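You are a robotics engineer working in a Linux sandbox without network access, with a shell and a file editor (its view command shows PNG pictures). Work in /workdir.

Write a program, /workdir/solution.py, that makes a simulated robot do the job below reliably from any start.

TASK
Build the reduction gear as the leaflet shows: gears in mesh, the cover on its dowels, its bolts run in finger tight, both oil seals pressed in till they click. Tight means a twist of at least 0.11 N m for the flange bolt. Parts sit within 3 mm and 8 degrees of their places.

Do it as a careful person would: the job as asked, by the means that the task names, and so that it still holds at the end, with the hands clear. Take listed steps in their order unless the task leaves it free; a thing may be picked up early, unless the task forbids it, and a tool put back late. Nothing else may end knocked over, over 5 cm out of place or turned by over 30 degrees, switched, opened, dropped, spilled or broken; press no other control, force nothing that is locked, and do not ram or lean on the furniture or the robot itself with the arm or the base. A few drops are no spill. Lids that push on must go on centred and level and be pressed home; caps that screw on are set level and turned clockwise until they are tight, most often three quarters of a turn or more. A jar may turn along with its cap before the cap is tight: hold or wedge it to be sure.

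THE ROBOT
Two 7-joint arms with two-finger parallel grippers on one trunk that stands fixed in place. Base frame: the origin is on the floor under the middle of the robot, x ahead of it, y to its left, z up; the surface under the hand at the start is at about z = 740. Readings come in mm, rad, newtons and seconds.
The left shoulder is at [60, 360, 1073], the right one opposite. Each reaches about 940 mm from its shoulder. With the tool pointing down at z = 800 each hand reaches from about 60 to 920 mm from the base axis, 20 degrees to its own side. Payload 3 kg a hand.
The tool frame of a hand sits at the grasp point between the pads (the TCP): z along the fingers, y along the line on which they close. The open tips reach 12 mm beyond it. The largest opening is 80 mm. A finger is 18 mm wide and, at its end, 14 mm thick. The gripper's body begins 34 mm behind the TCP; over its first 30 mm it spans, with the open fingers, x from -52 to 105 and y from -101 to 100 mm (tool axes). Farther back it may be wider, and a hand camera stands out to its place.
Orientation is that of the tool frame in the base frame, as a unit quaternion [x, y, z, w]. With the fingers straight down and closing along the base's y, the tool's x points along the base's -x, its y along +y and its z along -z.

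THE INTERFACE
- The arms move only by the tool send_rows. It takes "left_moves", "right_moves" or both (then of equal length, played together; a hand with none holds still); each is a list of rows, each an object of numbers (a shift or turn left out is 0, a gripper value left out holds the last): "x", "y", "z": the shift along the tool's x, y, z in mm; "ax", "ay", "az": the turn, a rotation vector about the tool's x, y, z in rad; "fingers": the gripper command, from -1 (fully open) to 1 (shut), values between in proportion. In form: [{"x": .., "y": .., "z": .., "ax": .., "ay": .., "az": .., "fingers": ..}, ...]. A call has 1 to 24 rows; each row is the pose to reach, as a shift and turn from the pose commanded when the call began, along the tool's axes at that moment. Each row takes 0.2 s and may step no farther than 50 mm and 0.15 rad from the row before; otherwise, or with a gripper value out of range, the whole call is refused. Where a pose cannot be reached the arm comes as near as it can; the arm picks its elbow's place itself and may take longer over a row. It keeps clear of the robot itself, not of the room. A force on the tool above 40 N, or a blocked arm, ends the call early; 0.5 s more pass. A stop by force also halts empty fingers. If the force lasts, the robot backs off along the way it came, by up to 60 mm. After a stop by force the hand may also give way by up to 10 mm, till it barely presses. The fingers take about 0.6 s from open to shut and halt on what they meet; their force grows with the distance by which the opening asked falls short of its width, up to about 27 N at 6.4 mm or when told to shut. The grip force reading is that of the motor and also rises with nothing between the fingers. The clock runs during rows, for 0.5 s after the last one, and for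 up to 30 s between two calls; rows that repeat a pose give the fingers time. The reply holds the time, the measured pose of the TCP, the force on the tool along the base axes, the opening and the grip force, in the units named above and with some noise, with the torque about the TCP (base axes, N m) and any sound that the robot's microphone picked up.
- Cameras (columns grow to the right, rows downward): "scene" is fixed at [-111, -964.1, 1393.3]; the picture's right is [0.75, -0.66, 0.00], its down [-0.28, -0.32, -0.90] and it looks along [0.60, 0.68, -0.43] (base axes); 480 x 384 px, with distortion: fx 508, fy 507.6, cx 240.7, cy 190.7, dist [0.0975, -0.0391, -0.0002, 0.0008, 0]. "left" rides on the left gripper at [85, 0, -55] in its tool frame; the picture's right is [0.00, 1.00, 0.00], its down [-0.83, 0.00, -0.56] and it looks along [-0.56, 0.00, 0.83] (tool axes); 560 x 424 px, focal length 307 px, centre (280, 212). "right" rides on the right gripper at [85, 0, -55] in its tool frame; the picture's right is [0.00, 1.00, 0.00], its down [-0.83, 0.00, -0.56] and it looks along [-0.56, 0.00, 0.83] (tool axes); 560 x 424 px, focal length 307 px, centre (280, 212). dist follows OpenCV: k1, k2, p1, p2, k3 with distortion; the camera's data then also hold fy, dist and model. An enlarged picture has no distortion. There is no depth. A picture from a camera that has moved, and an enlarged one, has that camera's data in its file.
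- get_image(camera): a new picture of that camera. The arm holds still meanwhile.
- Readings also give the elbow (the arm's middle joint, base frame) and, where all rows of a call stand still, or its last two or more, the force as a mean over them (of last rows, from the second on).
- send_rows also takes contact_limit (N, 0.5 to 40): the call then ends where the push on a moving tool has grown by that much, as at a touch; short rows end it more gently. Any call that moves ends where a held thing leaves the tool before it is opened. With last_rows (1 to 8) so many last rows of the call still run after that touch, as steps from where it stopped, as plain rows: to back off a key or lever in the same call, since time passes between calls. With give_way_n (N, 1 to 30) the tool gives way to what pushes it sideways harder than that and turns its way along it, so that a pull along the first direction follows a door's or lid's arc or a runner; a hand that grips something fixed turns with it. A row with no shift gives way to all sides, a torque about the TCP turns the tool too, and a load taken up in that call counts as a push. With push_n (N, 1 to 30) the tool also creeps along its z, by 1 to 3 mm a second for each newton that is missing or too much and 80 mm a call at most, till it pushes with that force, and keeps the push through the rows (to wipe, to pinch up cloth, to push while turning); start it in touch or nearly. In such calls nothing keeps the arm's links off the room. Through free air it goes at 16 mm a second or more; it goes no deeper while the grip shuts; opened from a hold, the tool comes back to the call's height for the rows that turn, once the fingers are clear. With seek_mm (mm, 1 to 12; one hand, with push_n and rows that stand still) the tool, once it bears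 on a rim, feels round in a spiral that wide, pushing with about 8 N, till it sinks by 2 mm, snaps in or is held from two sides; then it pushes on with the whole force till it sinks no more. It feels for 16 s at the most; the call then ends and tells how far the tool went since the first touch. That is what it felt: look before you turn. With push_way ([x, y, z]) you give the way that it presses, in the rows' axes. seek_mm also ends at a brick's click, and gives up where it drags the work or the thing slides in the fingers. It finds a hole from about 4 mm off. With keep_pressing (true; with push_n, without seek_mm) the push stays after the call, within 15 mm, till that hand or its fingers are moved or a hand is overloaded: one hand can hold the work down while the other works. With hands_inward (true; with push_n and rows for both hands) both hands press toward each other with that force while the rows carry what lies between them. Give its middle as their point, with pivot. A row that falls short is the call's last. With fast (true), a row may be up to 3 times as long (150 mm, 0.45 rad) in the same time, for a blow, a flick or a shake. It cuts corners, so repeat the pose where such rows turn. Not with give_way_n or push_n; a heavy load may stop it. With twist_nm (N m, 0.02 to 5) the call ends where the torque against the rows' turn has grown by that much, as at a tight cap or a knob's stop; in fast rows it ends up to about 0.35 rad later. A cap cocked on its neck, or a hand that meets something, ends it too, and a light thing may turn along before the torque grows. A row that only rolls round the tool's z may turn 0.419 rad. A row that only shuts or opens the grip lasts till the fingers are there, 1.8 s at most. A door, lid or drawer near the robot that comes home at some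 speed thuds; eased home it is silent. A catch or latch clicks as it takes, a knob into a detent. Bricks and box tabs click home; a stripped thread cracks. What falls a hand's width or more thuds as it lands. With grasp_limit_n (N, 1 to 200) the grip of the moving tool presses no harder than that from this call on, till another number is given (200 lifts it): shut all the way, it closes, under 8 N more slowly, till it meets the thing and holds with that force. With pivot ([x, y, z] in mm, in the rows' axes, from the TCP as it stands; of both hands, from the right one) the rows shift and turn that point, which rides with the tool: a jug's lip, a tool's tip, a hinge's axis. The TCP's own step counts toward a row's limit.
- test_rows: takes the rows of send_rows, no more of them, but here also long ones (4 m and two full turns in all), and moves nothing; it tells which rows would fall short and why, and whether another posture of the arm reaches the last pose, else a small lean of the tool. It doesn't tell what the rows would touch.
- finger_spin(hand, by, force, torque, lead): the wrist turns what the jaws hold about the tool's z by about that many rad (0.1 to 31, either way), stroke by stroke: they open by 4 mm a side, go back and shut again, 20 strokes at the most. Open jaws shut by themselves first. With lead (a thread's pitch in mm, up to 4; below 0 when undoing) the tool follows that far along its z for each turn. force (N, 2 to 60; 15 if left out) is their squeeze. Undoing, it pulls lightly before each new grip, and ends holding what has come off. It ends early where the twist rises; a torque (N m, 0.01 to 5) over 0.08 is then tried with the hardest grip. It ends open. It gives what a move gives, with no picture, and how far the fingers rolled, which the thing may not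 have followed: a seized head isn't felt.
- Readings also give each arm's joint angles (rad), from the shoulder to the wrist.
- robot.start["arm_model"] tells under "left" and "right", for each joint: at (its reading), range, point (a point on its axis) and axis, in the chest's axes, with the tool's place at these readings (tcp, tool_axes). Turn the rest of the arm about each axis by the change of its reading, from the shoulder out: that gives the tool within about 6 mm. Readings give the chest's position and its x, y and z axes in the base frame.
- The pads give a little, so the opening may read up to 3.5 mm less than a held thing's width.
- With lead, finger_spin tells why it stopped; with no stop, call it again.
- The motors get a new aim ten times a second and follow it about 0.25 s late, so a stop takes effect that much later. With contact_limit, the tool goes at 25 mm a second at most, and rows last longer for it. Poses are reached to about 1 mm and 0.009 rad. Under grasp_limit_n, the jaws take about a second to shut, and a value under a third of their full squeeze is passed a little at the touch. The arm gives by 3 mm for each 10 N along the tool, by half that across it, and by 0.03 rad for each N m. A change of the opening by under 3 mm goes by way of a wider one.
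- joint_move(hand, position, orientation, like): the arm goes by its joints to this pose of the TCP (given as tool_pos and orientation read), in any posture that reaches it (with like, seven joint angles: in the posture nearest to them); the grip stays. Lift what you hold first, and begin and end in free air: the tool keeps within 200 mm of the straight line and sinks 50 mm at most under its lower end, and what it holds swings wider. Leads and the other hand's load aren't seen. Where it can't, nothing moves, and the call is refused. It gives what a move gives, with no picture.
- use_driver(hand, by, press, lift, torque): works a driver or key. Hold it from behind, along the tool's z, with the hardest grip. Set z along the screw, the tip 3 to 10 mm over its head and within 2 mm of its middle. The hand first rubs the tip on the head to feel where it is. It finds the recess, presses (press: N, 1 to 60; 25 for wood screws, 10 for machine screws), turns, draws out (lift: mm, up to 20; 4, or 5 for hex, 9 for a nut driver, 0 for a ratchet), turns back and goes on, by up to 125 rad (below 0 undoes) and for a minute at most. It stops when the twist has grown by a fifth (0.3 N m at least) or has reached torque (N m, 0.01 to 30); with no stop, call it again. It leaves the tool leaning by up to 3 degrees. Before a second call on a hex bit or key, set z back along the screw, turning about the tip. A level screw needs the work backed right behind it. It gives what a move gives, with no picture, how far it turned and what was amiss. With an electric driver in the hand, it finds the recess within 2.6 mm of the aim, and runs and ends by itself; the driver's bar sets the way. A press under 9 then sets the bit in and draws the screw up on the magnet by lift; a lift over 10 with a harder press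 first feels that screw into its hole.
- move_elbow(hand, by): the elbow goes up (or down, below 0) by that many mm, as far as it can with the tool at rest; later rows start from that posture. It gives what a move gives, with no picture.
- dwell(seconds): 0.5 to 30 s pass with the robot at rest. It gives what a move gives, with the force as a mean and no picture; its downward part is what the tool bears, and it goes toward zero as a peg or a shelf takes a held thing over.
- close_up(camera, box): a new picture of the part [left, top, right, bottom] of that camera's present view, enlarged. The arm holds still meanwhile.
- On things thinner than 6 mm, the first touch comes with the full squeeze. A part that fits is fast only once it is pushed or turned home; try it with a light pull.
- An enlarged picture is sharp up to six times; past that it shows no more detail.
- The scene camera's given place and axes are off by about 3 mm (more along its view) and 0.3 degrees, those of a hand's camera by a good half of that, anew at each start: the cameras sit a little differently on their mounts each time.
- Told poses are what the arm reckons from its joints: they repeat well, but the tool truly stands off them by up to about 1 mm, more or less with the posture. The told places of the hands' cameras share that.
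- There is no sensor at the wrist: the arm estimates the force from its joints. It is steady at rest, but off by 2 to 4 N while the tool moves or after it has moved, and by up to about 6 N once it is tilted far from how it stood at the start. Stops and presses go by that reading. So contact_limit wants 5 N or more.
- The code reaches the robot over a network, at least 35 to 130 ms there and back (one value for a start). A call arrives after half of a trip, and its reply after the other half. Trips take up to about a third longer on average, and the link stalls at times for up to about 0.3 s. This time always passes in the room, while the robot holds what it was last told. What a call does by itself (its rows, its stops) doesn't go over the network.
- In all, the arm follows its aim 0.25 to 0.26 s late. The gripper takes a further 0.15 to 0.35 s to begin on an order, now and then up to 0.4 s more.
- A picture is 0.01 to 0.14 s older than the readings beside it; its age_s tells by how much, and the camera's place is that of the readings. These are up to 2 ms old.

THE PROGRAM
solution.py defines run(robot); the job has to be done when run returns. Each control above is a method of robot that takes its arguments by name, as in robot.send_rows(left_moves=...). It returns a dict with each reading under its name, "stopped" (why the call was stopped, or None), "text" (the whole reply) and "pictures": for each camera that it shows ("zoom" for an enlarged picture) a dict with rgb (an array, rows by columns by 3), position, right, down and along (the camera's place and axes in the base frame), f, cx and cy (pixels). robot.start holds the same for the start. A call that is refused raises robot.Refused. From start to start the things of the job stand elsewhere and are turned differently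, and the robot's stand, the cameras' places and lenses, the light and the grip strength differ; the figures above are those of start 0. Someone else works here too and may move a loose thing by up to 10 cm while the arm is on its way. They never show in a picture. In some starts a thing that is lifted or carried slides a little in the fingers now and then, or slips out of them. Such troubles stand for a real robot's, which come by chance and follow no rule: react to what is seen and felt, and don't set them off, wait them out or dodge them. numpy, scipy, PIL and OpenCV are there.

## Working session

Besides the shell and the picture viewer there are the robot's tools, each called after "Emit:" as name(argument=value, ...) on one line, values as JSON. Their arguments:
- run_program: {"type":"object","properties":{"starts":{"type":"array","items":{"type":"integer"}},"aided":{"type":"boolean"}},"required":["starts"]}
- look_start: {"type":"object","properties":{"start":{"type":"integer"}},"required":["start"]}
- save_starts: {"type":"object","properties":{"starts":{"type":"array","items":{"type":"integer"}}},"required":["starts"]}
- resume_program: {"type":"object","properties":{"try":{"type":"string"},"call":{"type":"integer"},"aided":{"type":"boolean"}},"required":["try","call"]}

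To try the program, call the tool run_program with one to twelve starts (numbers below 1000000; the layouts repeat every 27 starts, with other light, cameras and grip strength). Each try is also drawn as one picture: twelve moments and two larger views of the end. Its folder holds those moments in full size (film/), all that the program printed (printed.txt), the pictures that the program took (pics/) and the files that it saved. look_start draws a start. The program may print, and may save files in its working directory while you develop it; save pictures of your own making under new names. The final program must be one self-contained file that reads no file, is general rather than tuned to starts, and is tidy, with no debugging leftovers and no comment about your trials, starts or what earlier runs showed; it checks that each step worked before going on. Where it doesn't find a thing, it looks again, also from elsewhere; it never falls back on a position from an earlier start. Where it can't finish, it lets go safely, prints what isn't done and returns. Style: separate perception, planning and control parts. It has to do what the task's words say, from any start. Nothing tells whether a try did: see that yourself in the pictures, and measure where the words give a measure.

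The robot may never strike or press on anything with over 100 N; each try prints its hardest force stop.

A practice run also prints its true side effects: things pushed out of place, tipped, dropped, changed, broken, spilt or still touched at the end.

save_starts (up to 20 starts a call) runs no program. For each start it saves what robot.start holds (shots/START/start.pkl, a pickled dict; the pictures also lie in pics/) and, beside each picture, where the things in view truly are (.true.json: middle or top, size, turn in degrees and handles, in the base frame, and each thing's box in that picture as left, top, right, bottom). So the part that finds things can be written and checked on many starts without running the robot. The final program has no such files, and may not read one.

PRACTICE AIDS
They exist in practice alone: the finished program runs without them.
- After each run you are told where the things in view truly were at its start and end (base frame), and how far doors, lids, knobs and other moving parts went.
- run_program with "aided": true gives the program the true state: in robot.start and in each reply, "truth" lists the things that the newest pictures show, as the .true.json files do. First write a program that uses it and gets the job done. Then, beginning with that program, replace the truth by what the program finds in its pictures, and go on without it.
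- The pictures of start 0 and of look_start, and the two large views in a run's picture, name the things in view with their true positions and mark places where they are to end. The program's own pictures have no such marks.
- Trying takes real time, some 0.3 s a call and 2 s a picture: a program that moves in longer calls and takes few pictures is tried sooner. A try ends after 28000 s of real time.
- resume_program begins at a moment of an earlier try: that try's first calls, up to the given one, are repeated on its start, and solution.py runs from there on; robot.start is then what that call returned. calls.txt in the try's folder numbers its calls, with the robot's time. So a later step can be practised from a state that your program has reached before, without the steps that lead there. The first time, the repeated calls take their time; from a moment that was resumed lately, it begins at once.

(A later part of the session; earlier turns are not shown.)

```bash
cd /workdir && cat src/a_*.py src/b_*.py src/c_*.py
```

```text
"""Builds the two-stage reduction gear of the leaflet with two arms.

The file has five parts: geometry, the shapes of the parts, perception, planning, control,
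and the job that uses them. Lengths are in mm, angles in degrees unless a name says rad.
A pose is a 4x4 matrix; a part's own frame sits in the middle of its foot, with z up its axis.
"""
from dataclasses import dataclass, field, replace
from functools import cached_property, lru_cache
from itertools import islice, product

import cv2
import numpy as np
from scipy.optimize import least_squares
from scipy.spatial.transform import Rotation

# ======================================================================================
# Geometry
# ======================================================================================

UP = np.array([0.0, 0.0, 1.0])


def pose(position=(0, 0, 0), rotation=None):
    result = np.eye(4)
    result[:3, 3] = position
    if rotation is not None:
        result[:3, :3] = rotation
    return result


def turn(vector_rad):
    return Rotation.from_rotvec(vector_rad).as_matrix()


def turn_of(rotation):
    return Rotation.from_matrix(rotation).as_rotvec()


def about_z(angle):
    return turn(UP * np.radians(angle))


def upright(position, yaw=0.0):
    return pose(position, about_z(yaw))


def inverse(frame):
    return pose(-frame[:3, :3].T @ frame[:3, 3], frame[:3, :3].T)


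def apply(frame, points):
    return np.asarray(points, float) @ frame[:3, :3].T + frame[:3, 3]


def shifted(frame, by):
    return pose(frame[:3, 3] + by, frame[:3, :3])


def turned(frame, rotation, pivot):
    """The frame after a rotation, given in the outer axes, about the point pivot."""
    return pose(pivot + rotation @ (frame[:3, 3] - pivot), rotation @ frame[:3, :3])


def unit(vectors):
    vectors = np.asarray(vectors, float)
    return vectors / np.maximum(np.linalg.norm(vectors, axis=-1, keepdims=True), 1e-12)


def wrap(angle, period=360.0):
    return (angle + period / 2) % period - period / 2


def heading(vector):
    return float(np.degrees(np.arctan2(vector[1], vector[0])))


def yaw_of(frame):
    return heading(frame[:3, 0])


def tilt_of(frame):
    return float(np.degrees(np.arccos(np.clip(frame[2, 2], -1, 1))))


def level(angle):
    return np.array([np.cos(np.radians(angle)), np.sin(np.radians(angle)), 0.0])


def swing(start, end):
    """The shortest rotation that takes the direction start to the direction end."""
    axis = np.cross(unit(start), unit(end))
    return turn(unit(axis) * np.arctan2(np.linalg.norm(axis), unit(start) @ unit(end)))


def apart(a, b):
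    """The level distance of two points."""
    return float(np.hypot(a[0] - b[0], a[1] - b[1]))


def corners_of(low, high):
    return np.array([(x, y, z) for x in (low[0], high[0]) for y in (low[1], high[1]) for z in (low[2], high[2])])


def span(reach, step):
    count = int(round(reach / step))
    return np.arange(-count, count + 1) * step


# ======================================================================================
# Shapes
# ======================================================================================

EDGE_STEP = 1.0
SKIN = 0.2


@dataclass
class Block:
    """An upright box with rounded corners and no bottom: the room that a thing takes up."""
    half: tuple
    radius: float
    top: float
    at: tuple = (0.0, 0.0)

    @property
    def bounds(self):
        return (*np.subtract(self.at, self.half), 0), (*np.add(self.at, self.half), self.top)

    def outside(self, xy):
        """The level distance from its outline, below 0 within it."""
        excess = np.abs(xy - self.at) - self.half + self.radius
        return np.linalg.norm(np.maximum(excess, 0), axis=-1) + np.minimum(excess.max(axis=-1), 0) - self.radius

    def distance(self, points):
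        side, above = self.outside(points[..., :2]), points[..., 2] - self.top
        return np.hypot(np.maximum(side, 0), np.maximum(above, 0)) + np.minimum(np.maximum(side, above), 0)


def disc(radius, top, at=(0.0, 0.0)):
    return Block((radius, radius), radius, top, tuple(at))


class Region:
    """A flat region with holes that answers which points lie well inside it."""

    CELL = 0.1

    def __init__(self, outline, holes=()):
        self.low = np.min(outline, axis=0) - 1.0
        size = np.ceil((np.max(outline, axis=0) + 1.0 - self.low) / self.CELL).astype(int)
        mask = np.zeros(size[::-1], np.uint8)
        for polygon, value in [(outline, 1)] + [(hole, 0) for hole in holes]:
            cv2.fillPoly(mask, [np.round((polygon - self.low) / self.CELL).astype(np.int32)], value)
        self.mask = cv2.distanceTransform(mask, cv2.DIST_L2, 3) * self.CELL > SKIN + self.CELL

    def holds(self, u, v):
        column = np.clip((u - self.low[0]) / self.CELL + 0.5, 0, self.mask.shape[1] - 1)
        row = np.clip((v - self.low[1]) / self.CELL + 0.5, 0, self.mask.shape[0] - 1)
        return self.mask[row.astype(int), column.astype(int)]


def line_edge(start, end, step=EDGE_STEP):
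    start, end = np.asarray(start, float), np.asarray(end, float)
    count = max(1, int(round(np.linalg.norm(end - start) / step)))
    shares = (np.arange(count)[:, None] + 0.5) / count
    return np.hstack([start + shares * (end - start), np.tile(unit(end - start), (count, 1))])


def ring_edge(at, radius, height):
    count = max(24, int(2 * np.pi * radius / EDGE_STEP))
    angle = (np.arange(count) + 0.5) * 2 * np.pi / count
    cos, sin = np.cos(angle), np.sin(angle)
    return np.stack([at[0] + radius * cos, at[1] + radius * sin, np.full(count, height),
                     -sin, cos, np.zeros(count)], axis=1)


class Lathe:
    """A turned solid. Its profile lists (radius, height) up the outside and down the bore;
    a corner with a third entry of 0 shows no edge."""

    def __init__(self, profile, at=(0.0, 0.0)):
        self.at = np.array(at, float)
        self.profile = np.array([corner[:2] for corner in profile], float)
        self.marked = [len(corner) == 2 and corner[0] > 0 for corner in profile]
        section = self.profile.copy()
        section[section[:, 0] == 0, 0] = -1.0
        self.region = Region(section)
        radius, heights = self.profile[:, 0].max(), self.profile[:, 1]
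        self.bounds = np.array([[*(self.at - radius), heights.min()],
                                [*(self.at + radius), heights.max()]])
        steps = {z for r, z in self.profile if r > self.profile[heights > z, 0].max(initial=-1) + 1.6}
        self.blocks = [disc(self.profile[heights >= z - 2, 0].max(), z, at) for z in sorted(steps)]

    def holds(self, points):
        radius = np.hypot(points[..., 0] - self.at[0], points[..., 1] - self.at[1])
        return self.region.holds(radius, points[..., 2])

    def edges(self, eye):
        found = [ring_edge(self.at, *corner)
                 for corner, marked in zip(self.profile, self.marked) if marked]
        toward = eye[:2] - self.at
        for (r0, z0), (r1, z1) in zip(self.profile[:-1], self.profile[1:]):
            if r0 == r1 and z1 - z0 > 2 and 0 < r0 < 0.8 * np.linalg.norm(toward):
                spread = np.degrees(np.arccos(r0 / np.linalg.norm(toward)))
                for side in (-spread, spread):
                    x, y = self.at + r0 * level(heading(toward) + side)[:2]
                    found.append(line_edge((x, y, z0), (x, y, z1)))
        return found


class Prism:
    """An upright solid with a polygon for its outline, and perhaps one for a bore."""

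    def __init__(self, outline, low, high, bore=None, rims=None, posts=True):
        polygons = [outline] + ([] if bore is None else [bore])
        self.region = Region(outline, polygons[1:])
        self.bounds = np.array([[*outline.min(axis=0), low], [*outline.max(axis=0), high]])
        half = np.ptp(outline, axis=0) / 2
        round_one = disc(np.linalg.norm(outline, axis=1).max(), high)
        self.blocks = [round_one if half[1] < 1.3 * half[0] else Block(half, half[0], high, self.bounds[0, :2] + half)]
        self.lines = []
        for polygon in polygons:
            for a, b in zip(polygon, np.roll(polygon, -1, axis=0)):
                self.lines += [line_edge((*a, z), (*b, z))
                               for z in ((low, high) if rims is None else rims)]
                if posts:
                    self.lines.append(line_edge((*a, low), (*a, high), EDGE_STEP / 2))

    def holds(self, points):
        low, high = self.bounds[:, 2]
        return ((points[..., 2] > low + SKIN) & (points[..., 2] < high - SKIN)
                & self.region.holds(points[..., 0], points[..., 1]))

    def edges(self, eye):
        return self.lines


class Shape:
    """A part made of solids. period is the turn about its axis after which it looks the same
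    (0 for a round part)."""

    def __init__(self, name, solids, period=0.0):
        self.name, self.solids, self.period = name, solids, period
        bounds = np.array([solid.bounds for solid in solids])
        self.low, self.high = bounds[:, 0].min(axis=0), bounds[:, 1].max(axis=0)
        self.height = self.high[2]
        self.radius = np.abs(bounds[:, :, :2]).max()
        self.blocks = [block for solid in solids for block in solid.blocks]

    def hides(self, points, eye):
        """Which of the points it hides from the eye; all is in its own frame."""
        rays = unit(eye - points)
        safe = np.where(np.abs(rays) < 1e-9, 1e-9, rays)
        hidden = np.zeros(len(points), bool)
        for solid in self.solids:
            walls = (solid.bounds[:, None, :] - points) / safe
            enter = np.maximum(walls.min(axis=0).max(axis=1), 0.0)
            leave = walls.max(axis=0).min(axis=1)
            crossing = np.flatnonzero((leave > enter) & ~hidden)
            if len(crossing):
                length = (leave - enter)[crossing, None]
                shares = np.linspace(0, 1, int(np.clip(length.max() / 0.3, 8, 80))) ** 1.5
                along = enter[crossing, None] + length * shares
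                samples = points[crossing, None] + along[..., None] * rays[crossing, None]
                hidden[crossing] = solid.holds(samples).any(axis=1)
        return hidden

    def edges(self, eye):
        """Points and directions of the edges that show from the eye."""
        edges = np.vstack([edge for solid in self.solids for edge in solid.edges(eye)])
        edges = edges[~self.hides(edges[:, :3], eye)]
        return edges[:, :3], edges[:, 3:]


@dataclass(eq=False)
class Furniture:
    """Something that only stands about; a rack has slots, each with the shape that it holds."""
    name: str
    blocks: list
    slots: tuple = ()


def hexagon(across_flats, first_corner=30.0):
    radius = across_flats / np.sqrt(3)
    return np.array([radius * level(first_corner + 60 * k)[:2] for k in range(6)])


def cogs(count, flank):
    """The outline of a gear with a tooth on the x axis; flank lists (radius, half thickness)."""
    tooth = [(r, -w) for r, w in flank] + [(r, w) for r, w in flank[::-1]]
    return np.array([r * level(360 * k / count + np.degrees(w / r))[:2]
                     for k in range(count) for r, w in tooth])


def hull_of_discs(discs):
    points = np.vstack([ring_edge(at, radius, 0)[::3, :2] for at, radius in discs])
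    return cv2.convexHull(points.astype(np.float32))[:, 0].astype(float)


TABLE = 740.0
BASE_HEIGHT = 24.0
POCKET_DEPTH = 5.0

# Places on the housing's base, seen from its middle pocket, with z = 0 on its face.
AXES = {"input": (0.0, 38.3), "middle": (0.0, 0.0), "output": (0.0, -38.3)}
DOWEL_HOLES = {"left": (0.0, 71.5), "near": (-44.0, -20.0)}
BOLT_HOLES = {"right": (0.0, -82.3), "near": (-37.5, 30.0), "far": (37.5, 30.0)}
GEAR_TEETH, PINION_TEETH = 26, 12

GEAR_OUTLINE = cogs(GEAR_TEETH, [(23.5, 1.75), (26.0, 1.3), (27.8, 0.5)])
PINION_OUTLINE = cogs(PINION_TEETH, [(9.5, 1.3), (12.0, 1.3), (13.8, 0.45)])

BASE = Shape("base", [Lathe([(r + 0.5, -3, 0), (r + 1.5, -1, 0), (r + 0.5, 0, 0), (r, 0), (r, -3, 0)], at)
                      for places, r in ((AXES, 16.1), (DOWEL_HOLES, 4.05), (BOLT_HOLES, 4.05))
                      for at in places.values()], 360)
SLAB = Shape("face of the base", [Prism(hull_of_discs([((0, -20), 65), ((0, 20), 65)]), -BASE_HEIGHT, 0)])
BEARING = Shape("bearing", [Lathe([
    (15.3, 0, 0), (16, 0.8), (16, 9.25), (15.3, 10), (13.15, 9.25), (8.85, 9.25), (6.85, 10),
    (6.15, 9.25), (6.15, 0.8), (6.85, 0, 0)])])
GEAR = Shape("gear", [
    Prism(GEAR_OUTLINE, 0, 12, rims=[12], posts=False),
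    Prism(hull_of_discs([((0, 0), 10.7)]), 12, 15, hexagon(14.4, 0), rims=[15], posts=False)], 180)
SLEEVE = Shape("sleeve", [Lathe([
    (8.9, 0.5), (8.9, 14.5), (8.5, 15), (6.65, 15), (6.25, 14.5), (6.25, 0.5)])])
SEAL = Shape("seal", [Lathe([
    (12.2, 0, 0), (13, 0.8), (13, 9.2), (12.2, 10), (7.45, 10), (6.6, 9.2), (6.6, 0.8)])])
DOWEL = Shape("dowel", [Lathe([(0, 0), (3, 0, 0), (4, 1.5), (4, 26.5), (3, 28), (0, 28)])])
BOLT = Shape("bolt", [
    Lathe([(0, 0), (3, 0, 0), (3.7, 1), (3.7, 58, 0), (8.6, 58, 0), (8.6, 59.2), (8.55, 60.2), (0, 60.2)]),
    Prism(hexagon(13), 60.2, 70, rims=[70])], 60)
JOURNAL = [(0, 0), (4.5, 0, 0), (6, 2), (6, 10, 0)]
OUTPUT_SHAFT = Shape("output shaft", [
    Lathe(JOURNAL + [(10, 10), (10, 12.5), (6, 12.5, 0), (6, 25.5), (6, 85.8), (4.45, 87.8), (0, 87.8)]),
    Prism(hexagon(14, 0), 12.5, 22.5, rims=[12.5])], 60)
SHORT_PINION = Shape("short pinion shaft", [
    Lathe(JOURNAL + [(8, 10, 0), (8, 24.5, 0), (9.4, 24.5, 0), (9.4, 27.5), (6, 27.5, 0), (6, 41.2),
                     (6, 50.8), (4.45, 52.8), (0, 52.8)]),
    Prism(PINION_OUTLINE, 12.5, 24.5, posts=False),
    Prism(hexagon(14, 15), 27.5, 38)], 60)
LONG_PINION = Shape("long pinion shaft", [
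    Lathe(JOURNAL + [(8.1, 10), (8.1, 42.5), (6, 42.5), (6, 85.8), (4.45, 87.8), (0, 87.8)]),
    Prism(PINION_OUTLINE, 27.5, 39.5, posts=False)], 30)
COVER = Shape("cover", [
    Prism(hull_of_discs([(AXES["input"], 24.5), (AXES["middle"], 35), (AXES["output"], 35)]),
          0, 52, rims=[52], posts=False),
    Lathe([(0, 52), (14, 52, 0), (14, 70.9), (13, 71.9, 0), (0, 71.9)]),
    *[Lathe([(17.4, 52, 0), (17.4, 60.45), (13.28, 60.45), (13.28, 56.5, 0), (7.2, 56.5), (7.2, 52, 0)], AXES[axis])
      for axis in ("input", "output")],
    *[Lathe([(9.35, 0, 0), (9.35, 52), (4.55, 52), (4.55, 0, 0)], at) for at in BOLT_HOLES.values()],
    *[Lathe([(9.4, 0, 0), (9.4, 13.4), (4.35, 13.4), (4.35, 0, 0)], at) for at in DOWEL_HOLES.values()]], 360)
TEETH = {GEAR: GEAR_TEETH, SHORT_PINION: PINION_TEETH, LONG_PINION: PINION_TEETH}
HEX_CORNER = {OUTPUT_SHAFT: 0.0, SHORT_PINION: 15.0}
FLATS = {GEAR: Shape("bore of the gear", [Prism(hexagon(14.4, 0), 12, 15, rims=[15], posts=False)], 60),
         SHORT_PINION: Shape("flats of the pinion", [SHORT_PINION.solids[2], Lathe([(0, 38), (6, 38, 0), (6, 51.8, 0), (0, 51.8)])], 60)}

FIXTURE = Furniture("fixture", [Block((84.5, 117.5), 5, 10.5)])
MOUNT = Furniture("base and its clamps", [
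    Block((50, 60), 35, 0), Block((22, 90), 22, 0, (0, -5)),
    Block((15, 10), 3, 9, (-62, 2)), Block((15, 10), 3, 9, (60, -21))])
SHAFT_RACK = Furniture("shaft rack", [Block((25.5, 95.5), 4, 14)],
                       ((LONG_PINION, 62), (OUTPUT_SHAFT, 0), (SHORT_PINION, -62)))
BOLT_RACK = Furniture("bolt rack", [Block((22, 70), 4, 34)], ((BOLT, 48), (BOLT, 0), (BOLT, -48)))
DOWEL_RACK = Furniture("dowel rack", [Block((20, 40), 4, 12.5)], ((DOWEL, 22), (DOWEL, -22)))
RACKS = (BOLT_RACK, DOWEL_RACK, SHAFT_RACK)
RACK_FLOOR = 4.0
LEAFLET = Furniture("leaflet", [Block((100, 215), 0, top, (100 + 0.55 * (top - 20), 0)) for top in range(20, 290, 20)])


def finger_boxes(gap, margin=0.0):
    """The two fingers as boxes (low corner, high corner) in the tool's frame."""
    boxes = [np.sort([(-half_x, side * (gap / 2 + inner), back), (half_x, side * (gap / 2 + outer), front)], axis=0)
             for half_x, inner, outer, back, front in ((9, 0, 14.5, -6, 12), (10.5, 6, 20.5, -16, -6), (11.5, 7, 26.5, -34, -16))
             for side in (-1, 1)]
    return [box + np.array([[-margin], [margin]]) for box in boxes]
```

```bash
cd /workdir && cat src/d_*.py src/e_*.py
```

```text
# ======================================================================================
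# Perception: pictures and edge fitting
# ======================================================================================

_SIN, _COS = np.sin(np.radians(34.2)), np.cos(np.radians(34.2))
CAMERA_MOUNT = pose((85, 0, -55), np.array([[0, -_COS, -_SIN], [1, 0, 0], [0, -_SIN, _COS]]))
PICTURE_SIZE = np.array([560.0, 424.0])
PICTURE_FOCAL = 307.4
EDGE_CONTRAST = 2.0
DIRECTIONS = 8


def sample(image, pixels):
    pixels = np.asarray(pixels, np.float32)
    flat = pixels.reshape(-1, pixels.shape[-2], 2)
    values = cv2.remap(image, flat, None, cv2.INTER_LINEAR, borderValue=0)
    return values.reshape(pixels.shape[:-1] + image.shape[2:])


def ramp(values, low, high):
    return np.clip((values - low) / (high - low), 0, 1)


def saturate(squared_slope, contrast=EDGE_CONTRAST):
    return squared_slope / (squared_slope + contrast ** 2)


class View:
    """One picture of a hand camera, with the poses of the camera and the tool."""

    def __init__(self, picture, correction=np.eye(4), gap=80.0):
        axes = np.array([picture["right"], picture["down"], picture["along"]], float).T
        self.told = pose(picture["position"], Rotation.from_matrix(axes).as_matrix())
        self.tool = self.told @ inverse(CAMERA_MOUNT)
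        self.camera = self.told @ correction
        self.gap = gap
        self.rgb = np.asarray(picture["rgb"])
        self.focal = float(picture["f"])
        self.centre = np.array([picture["cx"], picture["cy"]]) - 0.5
        self.size = np.array(self.rgb.shape[1::-1])
        self._slopes, self._maps = {}, {}

    @property
    def eye(self):
        return self.camera[:3, 3]

    def project(self, points):
        local = (points - self.eye) @ self.camera[:3, :3]
        return self.centre + self.focal * local[..., :2] / np.maximum(local[..., 2:], 1.0)

    def on_plane(self, pixels, height):
        flat = (np.asarray(pixels, float) - self.centre) / self.focal
        rays = np.concatenate([flat, np.ones_like(flat[..., :1])], axis=-1) @ self.camera[:3, :3].T
        return self.eye + rays * (height - self.eye[2]) / rays[..., 2:]

    def scale(self, point):
        """Pixels per mm at the point."""
        return self.focal / max((point - self.eye) @ self.camera[:3, 2], 1.0)

    def contains(self, pixels, border=4):
        return np.all((pixels > border) & (pixels < self.size - 1 - border), axis=-1)

    @cached_property
    def tones(self):
        """How surely each pixel has each tone. Hues count from the table's, which shade leaves alone."""
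        red, green, blue = np.moveaxis(np.log(cv2.GaussianBlur(self.rgb.astype(np.float32), (0, 0), 0.7) + 5), -1, 0)
        warmth, tint = red - blue, green - (red + blue) / 2
        bare = warmth < np.percentile(warmth, 10) + 0.08
        warmth, tint = warmth - np.median(warmth[bare]), tint - np.median(tint[bare])
        thing, warm = ramp(warmth, 0.05, 0.11), ramp(warmth, 0.5, 0.58)
        return {"table": 1 - thing, "thing": thing, "grey": thing * (1 - ramp(warmth, 0.34, 0.42)),
                "cream": ramp(warmth, 0.29, 0.35) * (1 - warm), "copper": warm * ramp(tint, -0.1, -0.06),
                "brass": ramp(warmth, 0.4, 0.52) * ramp(tint, 0.01, 0.05), "red": warm * ramp(-tint, 0.04, 0.08)}

    @cached_property
    def free_pixels(self):
        """A mask of the pixels that the open fingers leave free."""
        mask = np.ones(self.rgb.shape[:2], np.float32)
        for low, high in finger_boxes(self.gap, 1.5):
            corners = self.project(apply(self.tool, corners_of(low, high)))
            cv2.fillConvexPoly(mask, cv2.convexHull(np.round(corners).astype(np.int32)), 0)
        return mask

    def covers(self, point, radius):
        """Whether a thing of that radius at the point would show whole."""
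        return bool(sample(self.free_pixels, self.project(point + ring_edge((0, 0), radius, 0)[::5, :3])).min() > 0.99)

    def normals(self, points, directions):
        along = unit(self.project(points + 0.1 * directions) - self.project(points))
        return np.stack([along[..., 1], -along[..., 0]], axis=-1)

    def slopes(self, blur=1.1):
        """The structure tensor (xx, xy, yy) of the picture, with its dark tones lifted."""
        if blur not in self._slopes:
            tones = (255 * (self.rgb / 255.0) ** 0.7).astype(np.float32)
            smooth = cv2.GaussianBlur(tones, (0, 0), blur)
            dx, dy = (cv2.Sobel(smooth, cv2.CV_32F, *order, scale=0.125) for order in ((1, 0), (0, 1)))
            self._slopes[blur] = np.stack([(a * b).mean(axis=2) for a, b in ((dx, dx), (dx, dy), (dy, dy))], axis=-1)
        return self._slopes[blur]

    def edge_maps(self, slack):
        """For each direction of an edge's normal, how surely one lies within slack pixels."""
        if slack not in self._maps:
            xx, xy, yy = np.moveaxis(self.slopes(), -1, 0)
            maps = []
            for angle in np.arange(DIRECTIONS) * np.pi / DIRECTIONS:
                cos, sin = np.float32(np.cos(angle)), np.float32(np.sin(angle))
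                across = np.maximum(xx * cos * cos + 2 * xy * cos * sin + yy * sin * sin, 0)
                sureness = saturate(across) * (across / (xx + yy + 1e-6)) ** 4
                if slack:
                    disc = cv2.getStructuringElement(cv2.MORPH_ELLIPSE, (2 * slack + 1,) * 2)
                    sureness = cv2.GaussianBlur(cv2.dilate(sureness, disc), (0, 0), 0.5 * slack + 0.3)
                maps.append(np.pad(sureness[1:-1, 1:-1], 1))
            self._maps[slack] = np.array(maps)
        return self._maps[slack]

    def nearest_edges(self, pixels, normals, reach):
        """For each pixel, how far along its normal the likeliest edge lies, and how sure it is."""
        offsets = span(reach + 0.5, 0.5)
        tensor = sample(self.slopes(), pixels[:, None] + offsets[:, None] * normals[:, None])
        xx, xy, yy = np.moveaxis(tensor, -1, 0)
        nx, ny = normals[:, :1], normals[:, 1:]
        across = np.maximum(xx * nx * nx + 2 * xy * nx * ny + yy * ny * ny, 0)
        sureness = (saturate(across) * (across / (xx + yy + 1e-6)) ** 3)[:, 1:-1]
        slope = np.sqrt(across)
        sureness *= (slope[:, 1:-1] >= slope[:, :-2]) & (slope[:, 1:-1] > slope[:, 2:])
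        merit = sureness * slope[:, 1:-1] ** 0.3 * np.exp(-(offsets[1:-1] / reach) ** 2)
        rows, best = np.arange(len(pixels)), merit.argmax(axis=1)
        weights = slope[rows[:, None], np.clip(best[:, None] + np.arange(-1, 4), 0, len(offsets) - 1)]
        weights = weights - weights.min(axis=1, keepdims=True) + 1e-9
        fine = (weights @ np.arange(-2, 3)) / weights.sum(axis=1)
        return offsets[best + 1] + 0.5 * fine, sureness[rows, best]


def finger_shadow(view, points):
    """Which of the points the fingers hide from the camera."""
    to_tool = inverse(view.tool)
    local, eye = apply(to_tool, points), apply(to_tool, view.eye)
    rays = np.where(np.abs(eye - local) < 1e-9, 1e-9, eye - local)
    hidden = np.zeros(len(points), bool)
    for box in finger_boxes(view.gap, 0.5):
        walls = (box[:, None, :] - local) / rays
        enter, leave = walls.min(axis=0).max(axis=1), walls.max(axis=0).min(axis=1)
        hidden |= leave > np.maximum(enter, 0)
    return hidden


def visible_edges(view, shape, frame, others=()):
    """The edges of the shape at that pose which show in the view, in the shape's frame."""
    points, directions = shape.edges(apply(inverse(frame), view.eye))
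    outer = apply(frame, points)
    sight = unit(outer - view.eye)
    shown = view.contains(view.project(outer)) & ~finger_shadow(view, outer)
    shown &= np.abs(np.sum(sight * (directions @ frame[:3, :3].T), axis=1)) < 0.98
    for other, place in others:
        to_other = inverse(place)
        shown[shown] = ~other.hides(apply(to_other, outer[shown]), apply(to_other, view.eye))
    return points[shown], directions[shown]


def edge_scores(view, points, directions, frames, slack):
    """For each of the poses, the mean sureness that the edges lie where it puts them."""
    pick = np.unique(np.linspace(0, len(points) - 1, 250).astype(int))
    points, directions, maps = points[pick], directions[pick], view.edge_maps(slack)
    scores = []
    for chunk in np.array_split(frames, len(frames) // 1000 + 1):
        rotations = chunk[:, :3, :3].transpose(0, 2, 1)
        outer = points @ rotations + chunk[:, None, :3, 3]
        pixels = np.clip(view.project(outer) + 0.5, 0, view.size - 1).astype(int)
        normals = view.normals(outer, directions @ rotations)
        bins = np.round(np.arctan2(normals[..., 1], normals[..., 0]) * DIRECTIONS / np.pi)
        scores.append(maps[bins.astype(int) % DIRECTIONS, pixels[..., 1], pixels[..., 0]].mean(axis=1))
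    return np.concatenate(scores)


@dataclass
class Fit:
    """A pose of a shape, and the share of its edges that the pictures bear out."""
    frame: np.ndarray
    score: float


@dataclass
class Belief:
    """What is known of a pose beforehand: the spread of the shift of the point pivot (mm) and
    of the turn about it (degrees), along the columns of axes."""
    frame: np.ndarray
    shift: tuple
    twist: tuple
    pivot: np.ndarray = field(default_factory=lambda: np.zeros(3))
    axes: np.ndarray = field(default_factory=lambda: np.eye(3))


def refine(views, shape, frame, belief, others=(), reaches=(6, 4, 3, 2, 2, 2)):
    """Moves the pose till the shape's edges lie on those of the pictures."""
    spread = np.concatenate([belief.shift, np.radians(belief.twist)])
    whiten = np.kron(np.eye(2), belief.axes.T) / spread[:, None]
    edges, score = [], 0.0
    for index, reach in enumerate(reaches):
        if index in (0, 3):
            edges = [visible_edges(view, shape, frame, others) for view in views]
        pivot = apply(frame, belief.pivot)
        drift = np.concatenate([pivot - apply(belief.frame, belief.pivot),
                                turn_of(frame[:3, :3] @ belief.frame[:3, :3].T)])
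        normal, pull = whiten.T @ whiten, -whiten.T @ whiten @ drift
        support = []
        for view, (points, directions) in zip(views, edges):
            if len(points) < 12:
                continue
            outer = apply(frame, points)
            pixels = view.project(outer)
            normals = view.normals(outer, directions @ frame[:3, :3].T)
            offsets, sureness = view.nearest_edges(pixels, normals, reach)
            lever = np.stack([np.sum((view.project(outer + 0.01 * axis) - pixels) * normals, axis=1)
                              for axis in np.eye(3)], axis=1) / 0.01
            rows = np.hstack([lever, np.cross(outer - pivot, lever)])
            weights = sureness / (1 + (offsets / (0.5 * reach)) ** 2) * min(1.0, 100 / len(points))
            normal += rows.T @ (rows * weights[:, None])
            pull += rows.T @ (offsets * weights)
            support.append(sureness * np.exp(-(offsets / 2.0) ** 2))
        if not support:
            return Fit(frame, 0.0)
        step = np.linalg.solve(normal, pull)
        frame = shifted(turned(frame, turn(step[3:]), pivot), step[:3])
        score = float(np.concatenate(support).mean())
    return Fit(frame, score)


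def best_fit(views, shape, frames, step, belief, others=(), tries=3):
    """Scores the poses, which lie about step mm apart, and refines the best few of them."""
    frames = np.asarray(frames)
    scores = np.zeros(len(frames))
    for view in views:
        points, directions = visible_edges(view, shape, belief.frame, others)
        if len(points) >= 12:
            slack = int(0.4 * step * view.scale(apply(belief.frame, belief.pivot)))
            scores += edge_scores(view, points, directions, frames, slack)
    marks = np.array([[0, 0, 0, 1], [0, 0, shape.height, 1], [shape.radius * bool(shape.period), 0, 0, 1]]).T
    places = (frames @ marks)[:, :3]
    fits = []
    while len(fits) < tries and scores.max() > 0:
        best = scores.argmax()
        fits.append(refine(views, shape, frames[best], belief, others))
        scores[np.linalg.norm(places - places[best], axis=1).max(axis=1) < 2.5 * step] = 0
    return max(fits, key=lambda fit: fit.score, default=Fit(belief.frame, 0.0))


def level_poses(frame, reach, step, yaws=(0.0,)):
    """Poses round the given one, shifted on a level grid and turned about its axis."""
    shifts = np.array([(x, y, 0) for x in span(reach, step) for y in span(reach, step)
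                       if np.hypot(x, y) <= reach + step / 2])
    frames = np.repeat([frame @ upright((0, 0, 0), yaw) for yaw in yaws], len(shifts), axis=0)
    frames[:, :3, 3] += np.tile(shifts, (len(yaws), 1))
    return frames




def box_points(shape, frame, margin=0.0):
    """Points round the shape at that pose, to frame a picture of it."""
    low, high = shape.low - margin, shape.high + margin
    if shape.period < 360:
        return apply(frame, np.vstack([ring_edge((0, 0), high[0], z)[::4, :3] for z in (low[2], high[2])]))
    return apply(frame, corners_of(low, high))


def calibrate(views, base):
    """Finds how the camera truly sits on its mount from views of the base, whose pose is known
    roughly. Returns the camera's correction and the base's pose, or None."""
    belief = Belief(base, (9, 9, 5), (1, 1, 4))
    fits = [best_fit([view], BASE, level_poses(base, 9, 1, span(3, 1)), 1, belief) for view in views]
    seen = [(view.told, inverse(view.camera) @ fit.frame) for view, fit in zip(views, fits) if fit.score > 0.5]
    if len(seen) < 3:
        return None

    def unpack(x):
        return pose(x[:3], turn(np.radians(x[3:6]))), base @ upright(x[6:9], x[9])

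    def misfit(x):
        correction, place = unpack(x)
        errors = [x[:6] / (2, 2, 2, 0.3, 0.3, 0.3), [(place[2, 3] - TABLE - BASE_HEIGHT) / 0.6]]
        for told, relative in seen:
            error = inverse(place) @ told @ correction @ relative
            errors += [error[:3, 3] / (0.2, 0.2, 0.3), turn_of(error[:3, :3]) / (0.005, 0.005, 0.0007)]
        return np.concatenate(errors)

    return unpack(least_squares(misfit, np.zeros(10)).x)


# ======================================================================================
# Perception: finding things on the table
# ======================================================================================

PLAN_LOW, PLAN_HIGH = np.array([460.0, -660.0]), np.array([1100.0, 660.0])


class Plan:
    """The views laid onto a level plane, as one map for each tone. Where any view shows the
    table, nothing else can be."""

    UNSEEN = 0.4

    def __init__(self, views, height, cell, names):
        rim = np.vstack([view.on_plane(view.size * [(0, 0), (0, 1), (1, 0), (1, 1)], height)[:, :2] for view in views])
        xs, ys = (np.arange(low, high, cell) for low, high in zip(np.maximum(rim.min(axis=0), PLAN_LOW),
                                                                   np.minimum(rim.max(axis=0), PLAN_HIGH)))
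        self.points = np.stack(np.meshgrid(xs, ys, [height], indexing="ij"), axis=-1)[:, :, 0]
        self.maps = {name: np.full(self.points.shape[:2], -1, np.float32) for name in ("table", *names)}
        for view in views:
            pixels = view.project(self.points)
            seen = sample(view.free_pixels, pixels) > 0.99
            for name, values in self.maps.items():
                np.maximum(values, sample(view.tones[name], pixels), out=values, where=seen)
        bare = self.maps["table"]
        self.maps = {name: np.where(bare < 0, self.UNSEEN, bare if name == "table" else np.minimum(values, 1 - bare))
                     for name, values in self.maps.items()}


@dataclass
class Pattern:
    """How a thing looks from above, in the plane at that height over the table. Each mark is a
    tone with a test of the thing's own (x, y) that tells where the tone must be."""
    height: float
    marks: list
    reach: float
    yaws: tuple = (0.0,)
    cell: float = 1.0

    def matches(self, views):
        """Poses on the table with their scores, the best first."""
        plan = Plan(views, TABLE + self.height, self.cell, [tone for tone, _ in self.marks])
        steps = span(self.reach, self.cell)
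        grid = np.stack(np.meshgrid(steps, steps, indexing="ij"), axis=-1)
        scores = np.ones((len(self.yaws), *plan.points.shape[:2]), np.float32)
        for score, yaw in zip(scores, self.yaws):
            for tone, covers in self.marks:
                kernel = covers(grid @ about_z(yaw)[:2, :2]).astype(np.float32)
                score *= cv2.filter2D(plan.maps[tone], -1, kernel / kernel.sum(), borderType=cv2.BORDER_REPLICATE)
        best = cv2.GaussianBlur(scores.max(axis=0), (0, 0), 1.0)
        peaks = np.argwhere((best > 0.3) & (best == cv2.dilate(best, np.ones((15, 15)))))
        found = [Fit(upright((*plan.points[i, j, :2], TABLE), self.yaws[scores[:, i, j].argmax()]), float(best[i, j]))
                 for i, j in peaks]
        return sorted(found, key=lambda fit: -fit.score)


def band(block, inner, outer):
    return lambda xy: (block.outside(xy) >= inner) & (block.outside(xy) <= outer)


def strip(x_range, y_range):
    return lambda xy: ((xy[..., 0] > x_range[0]) & (xy[..., 0] < x_range[1])
                       & (np.abs(xy[..., 1]) >= y_range[0]) & (np.abs(xy[..., 1]) < y_range[1]))


def ring_pattern(height, tone, radii, ground, ground_radii):
    centre = disc(0, 0)
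    return Pattern(height, [(tone, band(centre, *radii)), (ground, band(centre, *ground_radii))], ground_radii[1])


def slab_pattern(block, tone):
    x, y = block.half
    marks = [(tone, band(block, -9, -1)), ("table", band(block, 2, 8)), ("table", strip((-x, x), (y + 2, y + 9)))]
    return Pattern(block.top, marks, np.hypot(x, y) + 9, tuple(span(90, 3)[1:]), 2.5)


PATTERNS = {
    BEARING: ring_pattern(6, "grey", (8, 15.5), "table", (20, 24)),
    GEAR: ring_pattern(8, "grey", (13, 26), "table", (32, 37)),
    SEAL: ring_pattern(7, "red", (7.5, 12.5), "table", (17, 21)),
    SLEEVE: ring_pattern(12, "brass", (6.5, 8.5), "table", (16, 21)),
    COVER: ring_pattern(73, "brass", (0, 4.5), "grey", (8, 12)),
    FIXTURE: slab_pattern(FIXTURE.blocks[0], "copper"),
    **{rack: slab_pattern(rack.blocks[0], "cream") for rack in RACKS},
    LEAFLET: Pattern(0, [("thing", strip((2, 30), (0, 205))), ("table", strip((-12, -3), (0, 205))),
                         ("table", strip((-10, 6), (216, 236)))], 240, tuple(span(45, 3)), 3.0)}


def spot(views, shape, least=0.7):
    """Where small things of that shape show in any one of the views, the surest first."""
    matches = sorted((fit for view in views for fit in PATTERNS[shape].matches([view])), key=lambda fit: -fit.score)
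    found = []
    for fit in matches:
        if fit.score > least and all(apart(fit.frame[:3, 3], other.frame[:3, 3]) > 1.6 * shape.radius for other in found):
            found.append(fit)
    return found


def find_base(views):
    """The pose of the housing's base, roughly, or None."""
    for plate in PATTERNS[FIXTURE].matches(views)[:1]:
        view = min(views, key=lambda view: apart(view.eye, plate.frame[:3, 3]))
        guesses = [plate.frame @ upright((0, 0, BASE_HEIGHT), yaw) for yaw in (0, 180)]
        fits = [best_fit([view], BASE, level_poses(guess, 14, 2, span(4, 2)), 2, Belief(guess, (9, 9, 1), (0.2, 0.2, 5)))
                for guess in guesses]
        best = max(fits, key=lambda fit: fit.score)
        if best.score > 0.5:
            return upright((*best.frame[:2, 3], TABLE + BASE_HEIGHT), yaw_of(best.frame))
    return None


def find_racks(views):
    """The poses of the racks that show, by kind; the y axis of each points to the robot's left."""
    found = {}
    for rack in RACKS:
        for fit in PATTERNS[rack].matches(views):
            taken = [other.blocks[0].outside(apply(inverse(frame), fit.frame[:3, 3])[:2]) < 10 for other, frame in found.items()]
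            if fit.score > 0.5 and not any(taken):
                found[rack] = fit.frame
                break
    return found


def find_leaflet(views, base):
    behind = [fit for fit in PATTERNS[LEAFLET].matches(views) if fit.frame[0, 3] > base[0, 3] + 70]
    return behind[0].frame if behind else None


def find_cover(views):
    """The cover's pose, from its brass plug and its bosses, or None."""
    for plug in spot(views, COVER)[:2]:
        view = min(views, key=lambda view: apart(view.eye, plug.frame[:3, 3]))
        belief = Belief(plug.frame, (5, 5, 1), (0.3, 0.3, 1000), pivot=UP * COVER.height)
        fit = best_fit([view], COVER, level_poses(plug.frame, 4, 2, np.arange(0, 360, 3)), 2, belief, tries=4)
        if fit.score > 0.4:
            return fit.frame
    return None


def match_flats(view, shape, frame, others=()):
    """Teeth look the same after each pitch: turns the pose by as many as make its hexagon fit."""
    if shape not in FLATS:
        return frame
    belief = Belief(frame, (0.2, 0.2, 0.2), (0.01, 0.01, 1000), UP * FLATS[shape].height)
    flats = best_fit([view], FLATS[shape], level_poses(frame, 0, 1, np.arange(0, 60, 3)), 0.5, belief, others)
    pitches = np.arange(TEETH[shape]) * 360 / TEETH[shape]
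    return frame @ upright((0, 0, 0), pitches[np.argmin(np.abs(wrap(yaw_of(frame) + pitches - yaw_of(flats.frame), 60)))])


def fit_standing(views, shape, frame, reach, wobble=0.3, others=()):
    """Fits a part that stands near the pose; wobble is how far it may be tilted."""
    yaws = span(4, 1) if shape.period == 360 else np.arange(0, max(shape.period, 1), 2.0)
    belief = Belief(frame, (reach, reach, 0.4), (wobble, wobble, 1000 if shape.period else 0.01), pivot=UP * shape.height)
    if reach > 3:
        coarse = best_fit(views, shape, level_poses(frame, reach, 1, yaws[::2]), 1, belief, others, tries=4)
        frame, reach = upright(apply(coarse.frame, belief.pivot) - belief.pivot, yaw_of(coarse.frame)), 0.5
        if not shape.period or shape.period == 360:
            return coarse
    return best_fit(views, shape, level_poses(frame, reach, 0.5, yaws), 0.5, belief, others)


def fit_held(view, shape, held, grip_height):
    """Fits a part between the fingers: where it was gripped, unless the picture clearly shows that
    it slid down or swung about the pads. held and the result are in the tool's frame."""
    frame, closing = view.tool @ held, view.tool[:3, 1]
    pivot, axes = UP * grip_height, np.array([np.cross(closing, UP), closing, UP]).T
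    spin = 5 if shape.period else 0.01
    still = refine([view], shape, frame, Belief(frame, (0.2, 0.4, 0.4), (0.5, 0.3, spin), pivot, axes), reaches=(4, 3, 2, 2, 2))
    guesses = [shifted(turned(frame @ upright((0, 0, 0), yaw), turn(closing * np.radians(tilt)), apply(frame, pivot)), drop * UP)
               for drop in np.arange(-8, 2.1, 1) for tilt in span(9, 1.5) for yaw in (span(6, 2) if shape.period else [0])]
    slid = best_fit([view], shape, guesses, 1, Belief(frame, (0.7, 0.4, 3), (1, 4, spin), pivot, axes))
    fit = slid if slid.score > still.score + 0.06 else still
    return Fit(inverse(view.tool) @ fit.frame, fit.score)
```

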